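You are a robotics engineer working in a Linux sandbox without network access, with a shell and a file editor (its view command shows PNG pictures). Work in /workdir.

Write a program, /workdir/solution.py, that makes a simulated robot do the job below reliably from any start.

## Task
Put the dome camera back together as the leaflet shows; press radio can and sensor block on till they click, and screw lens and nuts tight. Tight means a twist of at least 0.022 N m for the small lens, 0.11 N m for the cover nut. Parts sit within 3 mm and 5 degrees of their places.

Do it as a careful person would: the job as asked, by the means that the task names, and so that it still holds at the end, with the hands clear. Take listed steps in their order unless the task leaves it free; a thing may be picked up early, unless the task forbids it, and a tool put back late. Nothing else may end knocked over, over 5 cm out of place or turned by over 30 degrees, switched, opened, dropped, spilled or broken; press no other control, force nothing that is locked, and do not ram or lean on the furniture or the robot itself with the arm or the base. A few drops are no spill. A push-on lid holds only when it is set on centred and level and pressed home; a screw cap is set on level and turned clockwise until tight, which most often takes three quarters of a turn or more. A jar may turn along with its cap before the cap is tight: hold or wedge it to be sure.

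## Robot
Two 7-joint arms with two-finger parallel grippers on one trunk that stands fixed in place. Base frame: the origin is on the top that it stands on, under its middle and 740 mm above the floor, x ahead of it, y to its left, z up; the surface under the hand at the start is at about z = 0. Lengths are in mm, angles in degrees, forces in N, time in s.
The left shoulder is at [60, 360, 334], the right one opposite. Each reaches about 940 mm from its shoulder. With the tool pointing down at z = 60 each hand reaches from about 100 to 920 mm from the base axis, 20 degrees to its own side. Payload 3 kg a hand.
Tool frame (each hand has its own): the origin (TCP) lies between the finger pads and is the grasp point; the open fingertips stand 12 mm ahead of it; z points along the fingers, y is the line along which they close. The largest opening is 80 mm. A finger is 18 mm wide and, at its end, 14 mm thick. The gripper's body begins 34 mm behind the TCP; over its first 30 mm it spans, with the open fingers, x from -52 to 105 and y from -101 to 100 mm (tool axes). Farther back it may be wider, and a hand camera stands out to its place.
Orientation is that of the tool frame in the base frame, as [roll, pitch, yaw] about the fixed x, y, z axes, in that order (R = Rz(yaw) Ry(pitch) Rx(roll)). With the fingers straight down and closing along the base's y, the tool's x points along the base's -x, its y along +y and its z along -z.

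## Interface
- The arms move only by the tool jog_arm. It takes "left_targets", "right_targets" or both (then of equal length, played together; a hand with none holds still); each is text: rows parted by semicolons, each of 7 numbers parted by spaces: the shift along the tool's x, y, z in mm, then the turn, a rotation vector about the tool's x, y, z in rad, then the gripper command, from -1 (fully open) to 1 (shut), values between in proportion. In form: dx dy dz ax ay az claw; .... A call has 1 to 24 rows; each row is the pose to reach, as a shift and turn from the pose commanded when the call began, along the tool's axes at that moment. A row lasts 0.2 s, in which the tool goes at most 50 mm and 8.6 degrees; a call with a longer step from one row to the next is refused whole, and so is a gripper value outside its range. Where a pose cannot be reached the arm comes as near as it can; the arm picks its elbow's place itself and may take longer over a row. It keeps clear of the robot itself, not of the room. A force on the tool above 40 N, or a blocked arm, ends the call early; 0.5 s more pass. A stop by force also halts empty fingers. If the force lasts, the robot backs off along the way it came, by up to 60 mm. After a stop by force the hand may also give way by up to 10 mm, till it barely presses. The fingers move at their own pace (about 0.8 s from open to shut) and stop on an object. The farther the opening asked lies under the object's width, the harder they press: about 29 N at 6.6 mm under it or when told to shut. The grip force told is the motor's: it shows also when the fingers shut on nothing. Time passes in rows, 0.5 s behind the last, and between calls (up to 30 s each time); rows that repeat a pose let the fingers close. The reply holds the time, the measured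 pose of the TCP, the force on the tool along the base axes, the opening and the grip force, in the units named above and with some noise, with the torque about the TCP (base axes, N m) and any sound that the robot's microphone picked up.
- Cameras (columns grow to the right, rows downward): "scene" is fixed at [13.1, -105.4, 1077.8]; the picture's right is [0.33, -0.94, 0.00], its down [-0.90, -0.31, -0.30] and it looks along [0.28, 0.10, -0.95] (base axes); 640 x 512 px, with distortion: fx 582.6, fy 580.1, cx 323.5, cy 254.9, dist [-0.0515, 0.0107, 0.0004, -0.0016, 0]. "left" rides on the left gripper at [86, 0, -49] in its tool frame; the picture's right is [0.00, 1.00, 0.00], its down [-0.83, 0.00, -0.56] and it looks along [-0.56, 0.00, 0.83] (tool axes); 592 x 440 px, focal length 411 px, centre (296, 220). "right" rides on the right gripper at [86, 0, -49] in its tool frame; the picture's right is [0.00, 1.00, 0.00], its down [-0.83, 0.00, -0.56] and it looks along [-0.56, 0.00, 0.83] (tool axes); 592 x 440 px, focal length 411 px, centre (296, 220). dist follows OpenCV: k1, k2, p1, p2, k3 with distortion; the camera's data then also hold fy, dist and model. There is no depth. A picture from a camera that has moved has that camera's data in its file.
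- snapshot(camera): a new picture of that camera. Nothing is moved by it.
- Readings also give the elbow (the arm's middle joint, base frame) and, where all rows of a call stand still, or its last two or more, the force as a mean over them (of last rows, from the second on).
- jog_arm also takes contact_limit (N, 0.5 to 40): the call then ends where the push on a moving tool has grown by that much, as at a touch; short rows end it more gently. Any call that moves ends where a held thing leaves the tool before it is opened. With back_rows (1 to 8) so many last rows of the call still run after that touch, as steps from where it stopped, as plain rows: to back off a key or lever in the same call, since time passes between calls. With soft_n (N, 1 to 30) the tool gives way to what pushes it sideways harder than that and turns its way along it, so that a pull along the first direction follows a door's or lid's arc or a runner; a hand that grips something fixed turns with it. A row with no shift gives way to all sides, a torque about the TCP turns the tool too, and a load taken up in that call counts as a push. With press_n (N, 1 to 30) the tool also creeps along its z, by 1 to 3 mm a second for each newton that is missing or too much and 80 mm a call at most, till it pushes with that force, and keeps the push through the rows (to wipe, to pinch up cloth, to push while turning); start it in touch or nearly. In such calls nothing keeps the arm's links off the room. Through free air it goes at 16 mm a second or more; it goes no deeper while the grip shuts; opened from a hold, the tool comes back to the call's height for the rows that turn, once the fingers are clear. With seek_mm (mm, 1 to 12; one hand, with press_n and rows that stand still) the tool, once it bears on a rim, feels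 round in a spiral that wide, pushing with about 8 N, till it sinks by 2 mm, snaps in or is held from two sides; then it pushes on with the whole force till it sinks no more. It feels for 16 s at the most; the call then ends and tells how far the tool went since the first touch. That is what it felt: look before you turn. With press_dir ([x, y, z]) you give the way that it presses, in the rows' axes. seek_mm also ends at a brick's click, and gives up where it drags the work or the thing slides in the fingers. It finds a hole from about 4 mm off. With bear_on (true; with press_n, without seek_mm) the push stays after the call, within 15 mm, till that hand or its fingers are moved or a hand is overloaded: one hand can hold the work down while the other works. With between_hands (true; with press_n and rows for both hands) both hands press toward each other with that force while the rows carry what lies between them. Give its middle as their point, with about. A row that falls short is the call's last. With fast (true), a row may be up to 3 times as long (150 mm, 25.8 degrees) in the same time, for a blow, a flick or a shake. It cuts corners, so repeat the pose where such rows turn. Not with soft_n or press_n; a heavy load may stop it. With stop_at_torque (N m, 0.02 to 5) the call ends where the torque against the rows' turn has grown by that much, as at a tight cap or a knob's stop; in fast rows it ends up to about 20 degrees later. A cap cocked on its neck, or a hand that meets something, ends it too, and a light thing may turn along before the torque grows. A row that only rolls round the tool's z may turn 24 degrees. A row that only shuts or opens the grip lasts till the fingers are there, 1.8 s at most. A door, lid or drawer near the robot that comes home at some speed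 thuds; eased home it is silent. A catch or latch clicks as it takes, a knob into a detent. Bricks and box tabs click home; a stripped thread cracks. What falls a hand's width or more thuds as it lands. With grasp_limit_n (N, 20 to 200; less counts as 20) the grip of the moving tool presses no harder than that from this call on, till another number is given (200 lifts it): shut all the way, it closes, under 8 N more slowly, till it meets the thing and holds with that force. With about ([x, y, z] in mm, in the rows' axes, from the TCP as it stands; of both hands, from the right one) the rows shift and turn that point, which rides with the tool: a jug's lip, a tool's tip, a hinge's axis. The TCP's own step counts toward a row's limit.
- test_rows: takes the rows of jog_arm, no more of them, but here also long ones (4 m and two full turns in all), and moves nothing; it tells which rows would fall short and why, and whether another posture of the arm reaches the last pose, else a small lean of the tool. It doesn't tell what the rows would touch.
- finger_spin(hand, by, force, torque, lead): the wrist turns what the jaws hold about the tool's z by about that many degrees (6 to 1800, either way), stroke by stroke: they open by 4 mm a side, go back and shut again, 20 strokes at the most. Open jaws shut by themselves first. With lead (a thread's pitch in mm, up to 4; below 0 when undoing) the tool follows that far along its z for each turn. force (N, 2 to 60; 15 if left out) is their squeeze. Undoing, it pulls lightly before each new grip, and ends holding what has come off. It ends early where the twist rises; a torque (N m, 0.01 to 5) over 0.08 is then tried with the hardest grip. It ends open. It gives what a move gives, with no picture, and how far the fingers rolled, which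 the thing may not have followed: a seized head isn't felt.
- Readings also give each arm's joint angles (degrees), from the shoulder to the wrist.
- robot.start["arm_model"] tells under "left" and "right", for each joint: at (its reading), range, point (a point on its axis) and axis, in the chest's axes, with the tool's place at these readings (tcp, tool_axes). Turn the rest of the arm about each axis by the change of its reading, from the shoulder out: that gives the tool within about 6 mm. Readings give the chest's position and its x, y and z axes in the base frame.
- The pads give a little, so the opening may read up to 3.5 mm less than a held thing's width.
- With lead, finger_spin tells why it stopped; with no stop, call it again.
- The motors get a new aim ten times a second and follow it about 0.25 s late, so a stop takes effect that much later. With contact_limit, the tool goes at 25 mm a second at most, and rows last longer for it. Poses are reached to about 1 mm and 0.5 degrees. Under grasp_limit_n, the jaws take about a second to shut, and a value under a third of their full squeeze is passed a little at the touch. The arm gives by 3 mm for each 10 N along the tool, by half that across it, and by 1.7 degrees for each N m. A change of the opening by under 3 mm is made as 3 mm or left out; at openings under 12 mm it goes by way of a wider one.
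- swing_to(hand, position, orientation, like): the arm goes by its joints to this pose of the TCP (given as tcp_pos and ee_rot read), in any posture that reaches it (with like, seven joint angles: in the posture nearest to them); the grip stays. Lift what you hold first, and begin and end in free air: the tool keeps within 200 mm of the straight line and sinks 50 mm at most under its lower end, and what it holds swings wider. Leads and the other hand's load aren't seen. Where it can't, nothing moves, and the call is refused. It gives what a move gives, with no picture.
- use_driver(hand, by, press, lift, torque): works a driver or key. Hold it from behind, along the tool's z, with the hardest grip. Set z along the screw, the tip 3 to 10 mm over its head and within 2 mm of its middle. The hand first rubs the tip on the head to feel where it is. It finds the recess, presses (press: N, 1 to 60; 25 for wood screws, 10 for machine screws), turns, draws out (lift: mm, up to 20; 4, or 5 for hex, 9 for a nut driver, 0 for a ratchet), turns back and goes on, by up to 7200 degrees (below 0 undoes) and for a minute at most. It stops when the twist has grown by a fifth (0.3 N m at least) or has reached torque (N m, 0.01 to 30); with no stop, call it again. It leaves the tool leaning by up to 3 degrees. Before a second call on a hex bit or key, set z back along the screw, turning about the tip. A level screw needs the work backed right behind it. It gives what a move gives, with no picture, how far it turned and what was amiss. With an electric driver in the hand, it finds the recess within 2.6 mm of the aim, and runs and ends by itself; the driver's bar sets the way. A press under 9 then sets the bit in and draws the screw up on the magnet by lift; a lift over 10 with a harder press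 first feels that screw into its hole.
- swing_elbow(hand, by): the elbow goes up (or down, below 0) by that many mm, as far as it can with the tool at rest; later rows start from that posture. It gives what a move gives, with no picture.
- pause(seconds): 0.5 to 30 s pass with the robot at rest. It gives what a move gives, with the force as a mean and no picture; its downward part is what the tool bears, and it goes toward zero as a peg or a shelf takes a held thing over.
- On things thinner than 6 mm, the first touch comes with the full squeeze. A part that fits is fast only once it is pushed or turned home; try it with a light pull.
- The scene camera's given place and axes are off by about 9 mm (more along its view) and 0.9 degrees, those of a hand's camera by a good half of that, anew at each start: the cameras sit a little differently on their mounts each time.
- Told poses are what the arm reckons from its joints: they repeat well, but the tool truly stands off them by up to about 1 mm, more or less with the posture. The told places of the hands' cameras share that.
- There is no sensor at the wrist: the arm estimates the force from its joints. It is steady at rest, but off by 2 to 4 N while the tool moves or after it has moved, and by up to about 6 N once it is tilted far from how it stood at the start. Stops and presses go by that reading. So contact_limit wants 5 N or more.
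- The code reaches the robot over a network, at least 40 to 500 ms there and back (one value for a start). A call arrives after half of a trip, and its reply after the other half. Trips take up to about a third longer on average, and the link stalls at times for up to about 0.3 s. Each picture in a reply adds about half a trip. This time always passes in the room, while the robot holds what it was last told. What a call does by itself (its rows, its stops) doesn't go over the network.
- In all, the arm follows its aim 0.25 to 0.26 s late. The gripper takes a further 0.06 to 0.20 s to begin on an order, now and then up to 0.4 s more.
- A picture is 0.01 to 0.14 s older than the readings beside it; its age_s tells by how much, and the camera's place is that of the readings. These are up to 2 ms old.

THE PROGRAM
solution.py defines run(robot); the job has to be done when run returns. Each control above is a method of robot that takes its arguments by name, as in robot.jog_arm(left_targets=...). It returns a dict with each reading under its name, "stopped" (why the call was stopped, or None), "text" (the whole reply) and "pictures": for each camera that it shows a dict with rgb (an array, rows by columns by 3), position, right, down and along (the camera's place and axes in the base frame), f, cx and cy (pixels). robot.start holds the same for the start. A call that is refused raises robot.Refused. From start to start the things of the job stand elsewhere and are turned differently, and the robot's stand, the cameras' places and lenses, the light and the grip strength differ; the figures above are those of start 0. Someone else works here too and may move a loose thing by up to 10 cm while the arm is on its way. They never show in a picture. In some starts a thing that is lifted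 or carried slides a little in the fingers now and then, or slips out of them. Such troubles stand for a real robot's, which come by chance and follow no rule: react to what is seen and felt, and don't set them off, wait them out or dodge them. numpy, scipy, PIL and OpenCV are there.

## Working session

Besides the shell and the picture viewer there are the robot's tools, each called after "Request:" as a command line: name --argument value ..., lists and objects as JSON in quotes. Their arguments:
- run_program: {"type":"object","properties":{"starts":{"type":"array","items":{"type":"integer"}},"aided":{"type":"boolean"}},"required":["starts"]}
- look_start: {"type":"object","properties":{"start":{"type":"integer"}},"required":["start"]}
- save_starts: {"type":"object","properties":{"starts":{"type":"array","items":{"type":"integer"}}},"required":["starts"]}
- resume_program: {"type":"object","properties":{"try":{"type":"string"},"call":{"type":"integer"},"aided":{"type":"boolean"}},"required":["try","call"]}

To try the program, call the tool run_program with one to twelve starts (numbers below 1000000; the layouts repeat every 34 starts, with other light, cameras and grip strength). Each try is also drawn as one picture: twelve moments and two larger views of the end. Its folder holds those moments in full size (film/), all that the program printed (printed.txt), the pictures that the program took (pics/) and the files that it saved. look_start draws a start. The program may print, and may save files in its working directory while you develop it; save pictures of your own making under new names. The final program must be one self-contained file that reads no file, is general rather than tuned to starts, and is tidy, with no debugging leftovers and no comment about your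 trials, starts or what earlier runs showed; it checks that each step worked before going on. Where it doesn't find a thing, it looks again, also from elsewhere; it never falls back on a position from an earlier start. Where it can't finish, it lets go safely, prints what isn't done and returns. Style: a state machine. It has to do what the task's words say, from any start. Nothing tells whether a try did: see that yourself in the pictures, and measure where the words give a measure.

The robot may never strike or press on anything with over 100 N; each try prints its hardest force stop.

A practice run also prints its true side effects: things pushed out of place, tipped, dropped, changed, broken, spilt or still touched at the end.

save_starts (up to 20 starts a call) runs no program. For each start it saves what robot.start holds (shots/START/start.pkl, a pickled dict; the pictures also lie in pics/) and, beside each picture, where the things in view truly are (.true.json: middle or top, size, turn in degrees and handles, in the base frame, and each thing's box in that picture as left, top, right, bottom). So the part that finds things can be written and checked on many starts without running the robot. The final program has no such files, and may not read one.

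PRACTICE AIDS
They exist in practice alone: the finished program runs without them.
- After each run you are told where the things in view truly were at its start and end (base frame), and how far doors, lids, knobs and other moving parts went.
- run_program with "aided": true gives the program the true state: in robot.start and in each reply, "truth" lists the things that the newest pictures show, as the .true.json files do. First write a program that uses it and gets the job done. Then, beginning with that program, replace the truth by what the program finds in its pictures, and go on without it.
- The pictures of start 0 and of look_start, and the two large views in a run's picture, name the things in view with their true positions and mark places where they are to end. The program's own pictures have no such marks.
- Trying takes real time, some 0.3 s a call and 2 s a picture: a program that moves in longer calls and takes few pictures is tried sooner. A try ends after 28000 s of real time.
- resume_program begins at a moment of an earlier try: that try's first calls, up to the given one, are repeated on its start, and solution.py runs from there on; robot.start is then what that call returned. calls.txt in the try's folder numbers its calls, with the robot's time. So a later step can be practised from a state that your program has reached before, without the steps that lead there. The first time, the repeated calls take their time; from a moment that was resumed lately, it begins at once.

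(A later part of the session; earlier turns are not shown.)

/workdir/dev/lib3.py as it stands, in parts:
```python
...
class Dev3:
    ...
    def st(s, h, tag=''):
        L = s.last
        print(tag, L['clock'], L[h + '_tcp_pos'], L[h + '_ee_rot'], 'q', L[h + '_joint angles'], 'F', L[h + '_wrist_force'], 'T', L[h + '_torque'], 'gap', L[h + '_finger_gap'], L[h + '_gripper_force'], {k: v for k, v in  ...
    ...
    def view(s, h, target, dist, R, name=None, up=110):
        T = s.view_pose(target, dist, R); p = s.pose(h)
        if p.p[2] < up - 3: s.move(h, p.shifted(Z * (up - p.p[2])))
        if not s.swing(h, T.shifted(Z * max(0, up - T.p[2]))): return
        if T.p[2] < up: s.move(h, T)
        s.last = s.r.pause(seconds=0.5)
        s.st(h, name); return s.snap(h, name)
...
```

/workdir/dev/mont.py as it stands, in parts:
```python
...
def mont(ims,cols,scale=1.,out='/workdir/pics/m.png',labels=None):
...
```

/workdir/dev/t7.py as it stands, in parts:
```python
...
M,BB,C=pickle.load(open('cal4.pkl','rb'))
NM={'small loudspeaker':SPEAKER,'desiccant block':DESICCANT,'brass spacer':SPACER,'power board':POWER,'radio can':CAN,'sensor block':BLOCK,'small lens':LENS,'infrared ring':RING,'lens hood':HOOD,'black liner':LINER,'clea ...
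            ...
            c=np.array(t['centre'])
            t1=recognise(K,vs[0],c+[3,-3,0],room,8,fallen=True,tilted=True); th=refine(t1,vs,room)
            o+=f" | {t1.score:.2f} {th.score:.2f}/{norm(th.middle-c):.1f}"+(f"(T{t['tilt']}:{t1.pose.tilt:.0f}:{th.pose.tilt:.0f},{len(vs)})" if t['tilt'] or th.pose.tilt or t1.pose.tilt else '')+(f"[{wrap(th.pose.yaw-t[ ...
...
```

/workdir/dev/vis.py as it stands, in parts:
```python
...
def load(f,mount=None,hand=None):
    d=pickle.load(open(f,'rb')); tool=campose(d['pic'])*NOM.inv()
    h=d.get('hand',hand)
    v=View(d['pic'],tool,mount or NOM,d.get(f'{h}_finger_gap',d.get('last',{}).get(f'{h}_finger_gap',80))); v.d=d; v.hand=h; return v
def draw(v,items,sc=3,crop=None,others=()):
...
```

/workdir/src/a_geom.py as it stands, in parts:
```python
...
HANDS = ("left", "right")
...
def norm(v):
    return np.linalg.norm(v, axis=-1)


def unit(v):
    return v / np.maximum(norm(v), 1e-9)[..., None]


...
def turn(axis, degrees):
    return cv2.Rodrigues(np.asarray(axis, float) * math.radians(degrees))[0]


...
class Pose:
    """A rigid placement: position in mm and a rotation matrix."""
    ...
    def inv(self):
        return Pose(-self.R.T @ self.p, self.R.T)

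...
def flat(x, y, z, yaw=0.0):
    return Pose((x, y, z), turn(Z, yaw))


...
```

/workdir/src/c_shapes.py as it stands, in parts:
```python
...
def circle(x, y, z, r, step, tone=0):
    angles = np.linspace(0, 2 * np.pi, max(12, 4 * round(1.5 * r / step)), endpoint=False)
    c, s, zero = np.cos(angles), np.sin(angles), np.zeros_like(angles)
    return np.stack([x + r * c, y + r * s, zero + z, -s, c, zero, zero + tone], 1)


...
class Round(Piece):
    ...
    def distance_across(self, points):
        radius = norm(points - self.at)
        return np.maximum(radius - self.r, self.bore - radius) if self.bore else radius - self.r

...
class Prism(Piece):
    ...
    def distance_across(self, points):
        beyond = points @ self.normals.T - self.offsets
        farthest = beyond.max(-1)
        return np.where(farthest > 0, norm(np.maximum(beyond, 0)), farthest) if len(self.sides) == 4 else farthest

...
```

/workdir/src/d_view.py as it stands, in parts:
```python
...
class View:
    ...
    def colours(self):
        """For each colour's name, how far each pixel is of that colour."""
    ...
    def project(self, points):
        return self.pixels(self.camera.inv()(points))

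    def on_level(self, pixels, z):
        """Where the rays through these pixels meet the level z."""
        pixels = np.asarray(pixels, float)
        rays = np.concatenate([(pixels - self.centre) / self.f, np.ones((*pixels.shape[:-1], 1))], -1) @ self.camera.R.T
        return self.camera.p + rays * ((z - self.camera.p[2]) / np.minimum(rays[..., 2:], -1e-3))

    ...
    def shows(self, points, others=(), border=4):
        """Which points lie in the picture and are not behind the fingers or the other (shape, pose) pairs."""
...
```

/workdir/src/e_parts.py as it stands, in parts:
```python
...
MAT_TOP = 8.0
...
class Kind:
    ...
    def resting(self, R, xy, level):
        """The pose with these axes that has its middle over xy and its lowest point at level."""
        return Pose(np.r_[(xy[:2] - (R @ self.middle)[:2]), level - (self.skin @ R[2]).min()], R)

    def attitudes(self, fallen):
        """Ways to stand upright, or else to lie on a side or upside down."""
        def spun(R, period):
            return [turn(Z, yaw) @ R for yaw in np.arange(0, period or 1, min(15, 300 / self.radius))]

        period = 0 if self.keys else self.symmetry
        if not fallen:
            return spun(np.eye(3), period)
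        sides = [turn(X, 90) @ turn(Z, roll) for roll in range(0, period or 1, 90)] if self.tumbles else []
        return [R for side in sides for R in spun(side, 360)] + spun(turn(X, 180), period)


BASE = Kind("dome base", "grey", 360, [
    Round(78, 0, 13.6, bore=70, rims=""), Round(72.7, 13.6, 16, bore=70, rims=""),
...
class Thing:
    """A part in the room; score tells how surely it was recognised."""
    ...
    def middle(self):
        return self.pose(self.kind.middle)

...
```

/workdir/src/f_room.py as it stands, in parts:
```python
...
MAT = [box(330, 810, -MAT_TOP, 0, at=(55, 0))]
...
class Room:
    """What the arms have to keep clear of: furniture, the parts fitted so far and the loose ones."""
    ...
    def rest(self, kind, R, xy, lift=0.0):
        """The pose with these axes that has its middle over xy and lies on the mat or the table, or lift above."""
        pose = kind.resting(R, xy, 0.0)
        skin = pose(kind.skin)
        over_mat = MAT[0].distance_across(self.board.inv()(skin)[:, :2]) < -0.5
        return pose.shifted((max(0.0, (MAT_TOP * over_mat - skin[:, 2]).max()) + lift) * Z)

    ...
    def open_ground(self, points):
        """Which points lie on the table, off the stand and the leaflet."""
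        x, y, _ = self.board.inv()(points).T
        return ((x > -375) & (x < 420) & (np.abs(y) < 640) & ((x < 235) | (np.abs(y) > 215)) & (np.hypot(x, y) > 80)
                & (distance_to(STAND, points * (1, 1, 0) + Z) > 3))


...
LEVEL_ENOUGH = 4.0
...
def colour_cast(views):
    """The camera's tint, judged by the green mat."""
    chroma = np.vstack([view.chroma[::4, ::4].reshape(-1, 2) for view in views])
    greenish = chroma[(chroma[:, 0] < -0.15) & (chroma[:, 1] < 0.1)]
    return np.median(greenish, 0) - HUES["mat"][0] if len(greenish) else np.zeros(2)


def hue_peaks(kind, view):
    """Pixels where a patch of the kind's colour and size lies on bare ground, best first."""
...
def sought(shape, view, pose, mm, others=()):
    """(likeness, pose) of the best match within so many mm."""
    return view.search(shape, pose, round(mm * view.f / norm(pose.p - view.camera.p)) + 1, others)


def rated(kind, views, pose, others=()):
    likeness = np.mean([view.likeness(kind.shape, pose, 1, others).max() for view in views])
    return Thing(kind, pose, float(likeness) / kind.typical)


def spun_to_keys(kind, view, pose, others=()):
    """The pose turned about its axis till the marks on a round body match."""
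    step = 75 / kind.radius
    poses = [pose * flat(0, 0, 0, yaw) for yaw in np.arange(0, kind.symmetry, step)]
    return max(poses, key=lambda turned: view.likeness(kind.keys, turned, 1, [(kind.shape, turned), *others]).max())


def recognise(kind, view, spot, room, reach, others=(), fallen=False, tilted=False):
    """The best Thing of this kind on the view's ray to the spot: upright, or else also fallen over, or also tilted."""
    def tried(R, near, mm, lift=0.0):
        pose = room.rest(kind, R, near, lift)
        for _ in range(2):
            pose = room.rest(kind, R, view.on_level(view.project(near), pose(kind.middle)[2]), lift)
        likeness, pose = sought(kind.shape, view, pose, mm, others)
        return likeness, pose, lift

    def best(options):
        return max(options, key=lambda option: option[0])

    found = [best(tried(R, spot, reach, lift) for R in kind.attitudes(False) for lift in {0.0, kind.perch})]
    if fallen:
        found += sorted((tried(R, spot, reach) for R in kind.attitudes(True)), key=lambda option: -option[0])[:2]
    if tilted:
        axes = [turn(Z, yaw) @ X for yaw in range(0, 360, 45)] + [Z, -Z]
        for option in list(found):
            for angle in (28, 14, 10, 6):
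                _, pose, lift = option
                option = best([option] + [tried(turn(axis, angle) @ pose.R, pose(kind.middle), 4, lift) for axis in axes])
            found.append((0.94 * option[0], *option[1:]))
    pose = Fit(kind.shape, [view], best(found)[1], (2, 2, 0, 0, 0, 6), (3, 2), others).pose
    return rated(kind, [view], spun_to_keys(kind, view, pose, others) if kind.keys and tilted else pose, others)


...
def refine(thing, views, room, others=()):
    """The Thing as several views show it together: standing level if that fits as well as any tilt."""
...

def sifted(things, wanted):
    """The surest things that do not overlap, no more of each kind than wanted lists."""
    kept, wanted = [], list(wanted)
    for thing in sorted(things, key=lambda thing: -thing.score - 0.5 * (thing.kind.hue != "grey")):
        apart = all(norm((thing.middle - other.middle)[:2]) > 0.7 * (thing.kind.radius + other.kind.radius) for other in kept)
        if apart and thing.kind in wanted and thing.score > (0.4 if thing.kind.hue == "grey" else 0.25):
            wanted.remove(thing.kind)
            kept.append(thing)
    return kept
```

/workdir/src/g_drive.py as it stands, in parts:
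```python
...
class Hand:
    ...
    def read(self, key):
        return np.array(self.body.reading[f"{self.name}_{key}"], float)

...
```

```bash
cd /workdir/dev; python3 - <<'E'
p='../src/f_room.py'; s=open(p).read()
a=s.index('def recognise('); b=s.index('def sifted(')
s=s[:a]+'''def guesses(kind, view, spot, room, reach, others, fallen=False, tilted=False):
    """Poses on the view's ray to the spot that match best: upright, or else also fallen over, or also tilted."""
    def tried(R, near, mm, lift=0.0):
        pose = room.rest(kind, R, near, lift)
        for _ in range(2):
            pose = room.rest(kind, R, view.on_level(view.project(near), pose(kind.middle)[2]), lift)
        return *sought(kind.shape, view, pose, mm, others), lift

    def best(options, count=1):
        return sorted(options, key=lambda option: -option[0])[:count]

    found = best((tried(R, spot, reach, lift) for R in kind.attitudes("upright") for lift in {0.0, kind.perch}),
                 4 if kind.symmetry == 360 else 1 + bool(kind.perch))
    if fallen:
        found += best((tried(R, spot, reach) for R in kind.attitudes("lying")), 4)
        found += best(tried(R, spot, reach) for R in kind.attitudes("inverted"))
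    axes = [turn(Z, yaw) @ X for yaw in range(0, 360, 45)] + [Z, -Z]
    for option in [option for option in found if option[1].tilt < 135 and tilted]:
        for angle in (24, 14, 10, 6):
            _, pose, lift = option
            option, = best([option] + [tried(turn(axis, angle) @ pose.R, pose(kind.middle), 4, lift) for axis in axes])
        found.append(option)
    return [pose for _, pose, _ in found]


def crossing(views, points):
    """The point nearest to the rays from each view through its point."""
    weights = [np.eye(3) - 0.999 * np.outer(ray, ray) for ray in (unit(p - v.camera.p) for v, p in zip(views, points))]
    return np.linalg.solve(sum(weights), sum(w @ p for w, p in zip(weights, points)))


def slid(kind, views, pose, others):
    """The Thing fitted to the views by sliding and turning it on its level."""
    return rated(kind, views, Fit(kind.shape, views, pose, (2, 2, 0.05, 0, 0, 6), (5, 3, 2), others).pose, others)


def refined(kind, views, pose, room, others):
    """Things near the pose as the views show them together: one fitted freely, and one set level if it nearly is."""
    seen = [sought(kind.shape, view, pose, 7, others)[1].p for view in views]
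    free = Fit(kind.shape, views, Pose(crossing(views, seen), pose.R), (2, 2, 2, 6, 6, 6), (5, 4, 3, 2, 2), others).pose
    things = [rated(kind, views, free, others)]
    if free.tilt < 15:
        level = min((room.rest(kind, turn(Z, free.yaw), free(kind.middle), lift) for lift in {0.0, kind.perch}),
                    key=lambda resting: abs(resting.p[2] - free.p[2]))
        things.append(slid(kind, views, level, others))
    return things


def credit(thing, room):
    """A Thing's score, lessened the less likely its attitude is where it lies."""
    tilt, over_edge = thing.pose.tilt, abs(MAT[0].distance_across(room.board.inv()(thing.middle)[:2])) < thing.kind.radius + 3
    if tilt < 0.01:
        return thing.score
    if tilt > 120:
        return 0.72 * thing.score
    return thing.score * (0.8 if tilt < LEVEL_ENOUGH else 0.93 if over_edge or tilt > 75 else 0.82)


def identify(kind, views, spot, room, reach, others=()):
    """The likeliest Thing of this kind near the spot, however it lies."""
    things = [thing for pose in guesses(kind, views[0], spot, room, reach, others, fallen=True, tilted=True)
              for thing in refined(kind, views, pose, room, others)]
    thing = max(things, key=lambda thing: credit(thing, room))
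    if kind.keys:
        thing, = sorted(refined(kind, views, spun_to_keys(kind, views[0], thing.pose, others), room, others),
                        key=lambda thing: credit(thing, room))[-1:]
    return thing


def spot_things(view, kinds, room):
    """All that may be a loose part of these kinds in the view."""
    found, others = [], [thing.body for thing in room.fitted]
    for kind in kinds:
        spots = view.on_level(hue_peaks(kind, view), MAT_TOP + kind.height / 2)
        spots = spots[room.open_ground(spots) & view.shows(spots, others, border=8)]
        for spot in spots[:8 if kind.hue == "grey" else 4]:
            poses = guesses(kind, view, spot, room, 3 + kind.radius / 4, others, fallen=kind.tumbles and kind.radius < 21)
            thing = max((slid(kind, [view], pose, others) for pose in poses), key=lambda thing: credit(thing, room))
            found.append(Thing(kind, thing.pose, credit(thing, room)))
    return found


'''+s[b:]
open(p,'w').write(s)
p='../src/e_parts.py'; s=open(p).read()
a=s.index('    def attitudes('); b=s.index('BASE = Kind')
s=s[:a]+'''    def attitudes(self, way):
        """Axes for all turns of a part that is "upright", "lying" or "inverted"."""
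        period = 0 if self.keys else self.symmetry
        poised = {"upright": [np.eye(3)], "inverted": [turn(X, 180)],
                  "lying": [turn(X, 90) @ turn(Z, roll) for roll in range(0, period or 1, 90) if self.tumbles]}[way]
        yaws = np.arange(0, 360 if way == "lying" else period or 1, min(15, 300 / self.radius))
        return [turn(Z, yaw) @ R for R in poised for yaw in yaws]


'''+s[b:]
open(p,'w').write(s)
s=open('t7.py').read()
s=s.replace("t1=recognise(K,vs[0],c+[3,-3,0],room,8,fallen=True,tilted=True); th=refine(t1,vs,room)","t1=identify(K,vs[:1],c+[3,-3,0],room,12); th=identify(K,vs,c+[3,-3,0],room,12)")
open('t7.py','w').write(s)
E
python3 t7.py speak desi spacer power can block > o1.txt & python3 t7.py lens ring liner bubble cover main > o2.txt; wait; cat o1.txt o2.txt
```

```text
small loudspeaker 4.3  | 1.28 1.30/0.8 | 1.36 1.29/1.0 | 1.29 1.25/1.2 | 1.31 1.28/1.2
desiccant block 4.4  | 1.24 1.24/1.9(T23:23:23,1)[88] | 1.19 1.20/0.8(T0:0:0,2)[90] | 0.98 1.02/1.7(T0:0:0,2)[90]
brass spacer 12.4  | 0.99 0.98/0.4 | 0.83 0.82/0.2 | 1.16 1.16/2.8(T0:16:16,1) | 0.89 0.89/1.0 | 1.11 1.10/0.8 | 1.23 1.19/0.9 | 1.08 1.04/1.8 | 1.08 1.06/1.2 | 1.10 1.10/1.4 | 0.77 0.81/1.9(T90:91:91,2)
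power board 8.8  | 1.12 1.09/1.1(T10:10:10,2)[-180] | 1.18 1.16/1.6(T15:14:14,2)[-179] | 1.21 1.16/1.6(T17:17:16,2)[-179]
radio can 5.6  | 1.12 1.00/1.0[1] | 0.95 0.92/1.0(T0:0:0,2)[-1] | 1.23 0.99/0.9(T0:116:0,2)[-2] | 0.89 0.88/1.2[0]
sensor block 8.0  | 0.72 0.73/1.5[1] | 0.83 0.74/1.3[-0] | 0.80 0.79/1.5[0] | 0.75 0.74/1.6[1]
small lens 4.8  | 1.03 1.02/1.4 | 1.06 1.05/0.6 | 1.00 1.00/1.0 | 0.99 1.02/1.2
infrared ring 5.0  | 1.01 0.92/1.1[1] | 0.92 0.93/0.7[0] | 1.04 1.04/0.9[0] | 1.02 0.99/1.5[1]
lens hood 5.6  | 1.07 1.09/1.6 | 0.88 0.91/0.9 | 0.79 0.95/1.2 | 0.95 1.00/1.3
black liner 9.9  | 1.20 0.94/2.0 | 1.30 1.16/1.1 | 1.27 1.11/1.8 | 1.35 1.25/1.8
clear bubble 2.1  | 1.24 1.21/1.6 | 1.18 1.18/0.9 | 1.11 1.10/1.2 | 1.26 1.22/1.7
dome cover 6.3  | 1.18 1.20/1.2(T0:0:0,2)[91] | 1.24 1.25/0.7[90] | 1.27 1.30/1.2(T0:0:0,2)[90] | 1.30 1.29/1.1(T0:0:0,2)[90]
cover nut 4.5  | 0.86 0.84/0.3 | 0.59 0.59/1.5(T90:80:80,1) | 0.91 0.85/1.3
camera mainboard 23.7  | 1.03 1.05/8.6[90] | 1.20 1.24/9.4[90] | 1.12 1.13/9.6[90] | 1.26 1.24/9.0[91]
```

```bash
cd /workdir/dev; cat > t12.py <<'E'
from t7 import *
for s in map(int,sys.argv[1:]):
    T=[t for t in pickle.load(open(f'../runs/008_start{s}/truth.pkl','rb'))]
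    vs=[load(f) for f in sorted(glob.glob(f'../runs/008_start{s}/sv*.pkl'))]
    c=[t for t in T if t['name']=='camera mainboard'][0]['centre']; room=Room(); room.board=flat(c[0]-39,c[1]-255,8); room.fitted=[Thing(BASE,room.board)]
    for h in HANDS:
        cast=colour_cast([v for v in vs if v.hand==h])
        for v in vs:
            if v.hand==h:
                v.cast=cast
                if (s,h) in M: v.camera=v.tool*M[s,h]
    t0=time.time(); found=[t for v in vs for t in spot_things(v,KINDS,room)]
    kept=sifted(found,[st.kind for st in STEPS]); o=''
    def right(th): return any(NM.get(t['name']) is th.kind and norm(th.middle[:2]-t['centre'][:2])<25 for t in T)
    for th in kept: o+=f" {th.kind.name.split()[-1][:4]} {th.score:.2f}"+('' if right(th) else f' ?{th.middle.round()}')+(f' t{th.pose.tilt:.0f}' if th.pose.tilt>1 else '')
    miss=[(t['name'],t['centre'],t['tilt']) for t in T if t['name'] in NM and not any(th.kind is NM[t['name']] and norm(th.middle[:2]-t['centre'][:2])<25 for th in kept)]
    false=sorted([th for th in found if not right(th) and th not in kept],key=lambda t:-t.score)[:5]
    print(s,round(time.time()-t0),len(kept),o,'\n   MISS',miss,'\n   false',[(t.kind.name,round(t.score,2),round(t.pose.tilt),(t.middle-room.board.p)[:2].round().tolist()) for t in false],flush=True)
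E
python3 t12.py 0 5 17 23 > o1.txt 2>&1 & python3 t12.py 2 11 24 25 > o2.txt 2>&1; wait; cat o1.txt o2.txt
```

```text
0 39 18  bloc 1.22 spac 1.20 spac 1.15 line 1.65 ring 1.04 boar 1.02 spac 0.91 bloc 0.87 nut 1.26 ?[ 274. -221.   15.] loud 1.26 bubb 1.24 hood 1.19 can 1.16 cove 1.14 main 0.61 nut 1.02 ?[ 386. -360.   18.] t90 nut 1.02 lens 0.96 
   MISS [] 
   false [('cover nut', 1.16, 0, [-26.0, -267.0]), ('cover nut', 0.96, 0, [-242.0, -175.0]), ('radio can', 0.86, 90, [97.0, 344.0]), ('radio can', 0.86, 90, [-23.0, -267.0]), ('lens hood', 0.85, 0, [131.0, 76.0])]
5 39 18  spac 1.39 spac 1.18 spac 1.16 ring 1.10 boar 1.06 bloc 1.06 bloc 0.93 nut 1.33 ?[ 277. -344.   15.] bubb 1.30 line 1.29 cove 1.29 loud 1.25 can 1.11 hood 1.11 main 0.59 nut 1.01 ?[ 305. -449.   15.] lens 0.94 nut 0.70 
   MISS [] 
   false [('cover nut', 1.11, 0, [-22.0, -289.0]), ('radio can', 0.9, 90, [149.0, 314.0]), ('brass spacer', 0.81, 90, [-127.0, -196.0]), ('lens hood', 0.8, 0, [179.0, 76.0]), ('radio can', 0.8, 0, [-25.0, -289.0])]
17 40 17  spac 1.24 spac 1.16 bloc 1.16 bloc 1.10 line 1.46 spac 0.96 ring 0.96 boar 0.78 bubb 1.24 loud 1.21 cove 1.14 can 1.12 hood 1.03 nut 1.02 ?[  30. -220.    7.] nut 0.97 ?[  98. -504.    7.] lens 0.93 nut 0.62 ?[146. 226.  18.] t90 
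   MISS [('camera mainboard', [289.0, 150.0, 20.0], 0), ('cover nut', [127.0, -170.0, 10.0], 90)] 
   false [('lens hood', 0.99, 0, [64.0, 134.0]), ('radio can', 0.96, 90, [174.0, 301.0]), ('lens hood', 0.94, 0, [64.0, 134.0]), ('radio can', 0.93, 90, [-62.0, 152.0]), ('cover nut', 0.86, 0, [-221.0, -117.0])]
23 38 16  spac 1.28 spac 1.26 line 1.72 bloc 1.13 t90 ring 1.11 bloc 1.03 nut 1.37 ?[ 215. -361.   15.] boar 0.83 nut 1.30 loud 1.21 spac 0.69 ?[334. 200.  14.] t90 cove 1.11 hood 1.06 lens 1.04 can 0.97 nut 0.70 ?[195. 316.  18.] t90 
   MISS [('brass spacer', [171.0, 71.0, 6.0], 90), ('camera mainboard', [339.0, 200.0, 20.0], 0), ('clear bubble', [468.0, -149.0, 27.0], 0)] 
   false [('brass spacer', 0.83, 90, [-118.0, 197.0]), ('lens hood', 0.8, 0, [192.0, 40.0]), ('radio can', 0.78, 0, [16.0, -134.0]), ('brass spacer', 0.77, 90, [-122.0, 203.0]), ('brass spacer', 0.77, 90, [-124.0, 195.0])]
2 38 17  spac 1.26 spac 1.22 spac 1.17 bloc 1.10 ring 1.05 bloc 0.98 nut 1.26 boar 0.72 loud 1.16 can 1.11 line 1.07 nut 0.98 ?[ 281. -245.   15.] lens 0.97 bubb 0.83 hood 0.79 nut 0.64 ?[199. 323.  18.] t90 cove 0.60 
   MISS [('brass spacer', [174.0, 218.0, 6.0], 90), ('camera mainboard', [339.0, 200.0, 20.0], 0)] 
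   false [('cover nut', 0.96, 0, [-11.0, -197.0]), ('cover nut', 0.94, 0, [-11.0, -190.0]), ('radio can', 0.82, 90, [74.0, 381.0]), ('small lens', 0.81, 180, [53.0, -261.0]), ('lens hood', 0.78, 0, [194.0, 13.0])]
11 39 17  spac 1.21 spac 1.20 line 1.68 spac 1.12 bloc 1.11 ring 1.09 bloc 1.08 boar 0.92 bubb 1.29 cove 1.27 loud 1.22 nut 1.08 ?[ 233. -400.   15.] nut 1.06 ?[ 305. -175.   15.] can 1.04 lens 1.03 nut 0.91 hood 0.57 t90 
   MISS [('brass spacer', [176.0, 123.0, 6.0], 90), ('camera mainboard', [339.0, 250.0, 20.0], 0)] 
   false [('radio can', 1.03, 0, [-48.0, -54.0]), ('cover nut', 0.99, 0, [-68.0, -400.0]), ('cover nut', 0.96, 0, [-4.0, -179.0]), ('radio can', 0.93, 90, [-62.0, 113.0]), ('cover nut', 0.89, 0, [4.0, -166.0])]
24 41 18  spac 1.23 spac 1.21 bloc 1.20 boar 1.16 spac 1.14 ring 1.08 bloc 1.06 nut 1.39 line 1.36 bubb 1.30 loud 1.27 nut 1.15 ?[ 160. -333.   15.] hood 1.09 cove 1.05 main 0.55 lens 1.01 can 1.01 nut 0.81 
   MISS [] 
   false [('radio can', 0.86, 90, [-63.0, 113.0]), ('radio can', 0.85, 90, [-122.0, -10.0]), ('lens hood', 0.85, 0, [155.0, -62.0]), ('radio can', 0.79, 0, [-60.0, -129.0]), ('lens hood', 0.79, 90, [183.0, -154.0])]
25 39 16  spac 1.19 bloc 1.13 ring 1.04 line 1.48 spac 0.91 spac 0.87 bloc 0.82 nut 1.23 ?[ 214. -504.   15.] can 1.17 loud 1.12 cove 1.12 nut 1.07 ?[ 192. -286.   15.] bubb 1.07 nut 1.06 hood 1.03 lens 0.90 
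   MISS [('power board', [146.0, 103.0, 7.0], 0), ('camera mainboard', [339.0, 100.0, 20.0], 0)] 
   false [('cover nut', 1.01, 0, [-111.0, -139.0]), ('radio can', 0.87, 90, [67.0, 338.0]), ('radio can', 0.87, 90, [-146.0, 243.0]), ('lens hood', 0.83, 0, [112.0, -14.0]), ('radio can', 0.77, 90, [-107.0, -134.0])]
```

```bash
cd /workdir/dev; cat > t13.py <<'E'
from t7 import *
COL={'mat':(70,70,70),'table':(110,110,110),'grey':(255,255,255),'blue':(255,0,0),'orange':(0,128,255),'brass':(0,255,255),'red':(0,0,255),'teal':(255,255,0),'green':(0,200,0),'violet':(255,0,255)}
def lab(v):
    k=np.argmax([v.colours[n] for n in COL],0); im=np.array(list(COL.values()),np.uint8)[k]; im[v.colours['dark']>0.8]=0; return im
if __name__=='__main__':
  ims=[]
  for s,k in ((17,0),(23,1),(23,3),(11,3)):
    vs=[load(f) for f in sorted(glob.glob(f'../runs/008_start{s}/sv*.pkl'))]; v=vs[k]; v.cast=colour_cast([u for u in vs if u.hand==v.hand])
    im=v.image[:,:,::-1].astype(np.uint8).copy(); L=lab(v)
    for K,c in ((MAINBOARD,(0,0,255)),(SPACER,(255,0,255))):
        for p in hue_peaks(K,v)[:4]: cv2.circle(L,tuple(p.astype(int)),12,c,1)
    ims+=[im,L]
  mont(ims,4,0.75)
E
python3 t13.py
```

```text
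(no output)
```

View /workdir/pics/m.png

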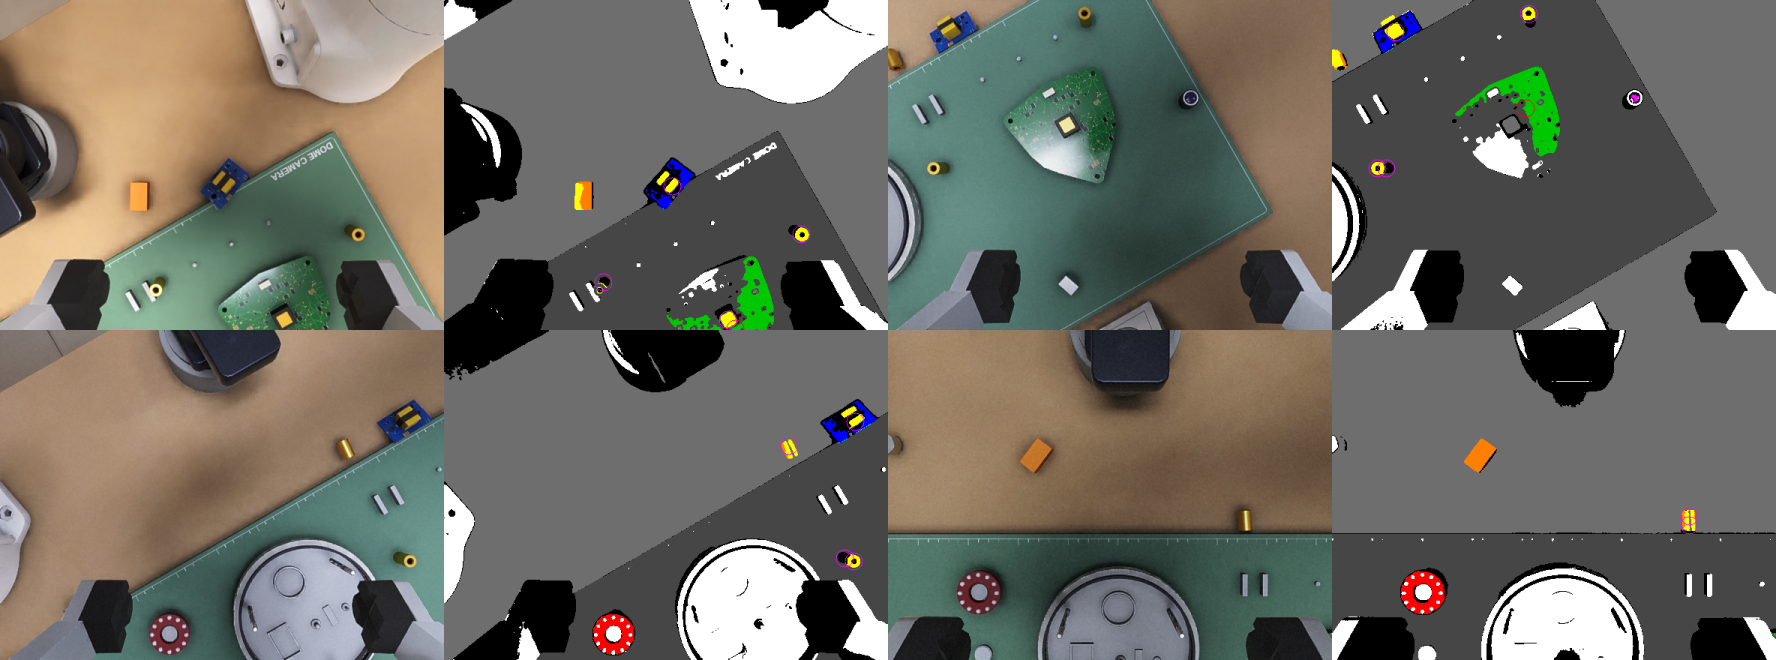

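```bash
cd /workdir/dev; cat > t14.py <<'E'
from t7 import *
ims=[]
for s,k in ((23,1),(23,3),(17,0),(23,0),(17,5),(0,3)):
    vs=[load(f) for f in sorted(glob.glob(f'../runs/008_start{s}/sv*.pkl'))]; v=vs[k]; v.camera=v.tool*M[s,v.hand]; v.cast=C[s,v.hand]; B=BB[s,v.hand]
    n,L,st,ce=cv2.connectedComponentsWithStats((v.colours['light']>0.7).astype(np.uint8))
    print(s,k,[((v.on_level(c,12)-B.p)[:2].round().astype(int).tolist(),int(a[4])) for a,c in zip(st[1:],ce[1:]) if 12<a[4]<330 and -105<(v.on_level(c,12)-B.p)[0]<60])
    ims.append(draw(v,[(STAND,Pose()),(HOLDERS+MAT,B)],1))
mont(ims,3,1.)
E
python3 t14.py
```

```text
23 1 [([-60, 288], 30), ([-59, 243], 28), ([-58, 198], 29), ([-11, 253], 122), ([-59, 142], 207), ([-59, 122], 203), ([18, 204], 41), ([20, 74], 13)]
23 3 [([-63, 202], 31), ([-61, 149], 198), ([-61, 129], 204), ([-66, -128], 22), ([-68, -137], 19), ([-59, -121], 22), ([-66, -147], 19), ([-50, -119], 20), ([-59, -153], 24), ([-41, -121], 20), ([-45, -155], 82), ([-34, -128], 26), ([-30, -136], 47), ([-33, -147], 36)]
17 0 [([-99, 375], 258), ([-60, 291], 29), ([-60, 246], 26), ([-60, 201], 31), ([-59, 144], 196), ([3, 266], 23), ([-59, 124], 208), ([-5, 233], 44), ([1, 223], 21)]
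23 0 [([-100, 376], 233), ([-100, 356], 30), ([-100, 335], 295), ([-60, 291], 29), ([-60, 246], 29), ([-59, 202], 29), ([-4, 276], 13), ([5, 276], 38), ([-58, 145], 208), ([3, 267], 48), ([-57, 125], 204), ([-84, 40], 55), ([-101, -2], 22), ([21, 207], 26), ([28, 219], 15)]
17 5 [([-104, -290], 14), ([-105, -142], 13), ([-74, -130], 44), ([-71, -139], 41), ([-65, -146], 39), ([-56, -148], 40)]
0 3 [([-68, -136], 19), ([-66, -146], 18), ([-66, -127], 17), ([-60, 129], 205), ([-60, 149], 203), ([-59, -152], 21), ([-59, -121], 20), ([-62, 216], 14), ([-55, 195], 39), ([-50, -155], 19), ([-50, -118], 19), ([-40, -153], 27), ([-41, -121], 19), ([-34, -127], 24), ([-32, -136], 20), ([-29, -132], 15)]
```

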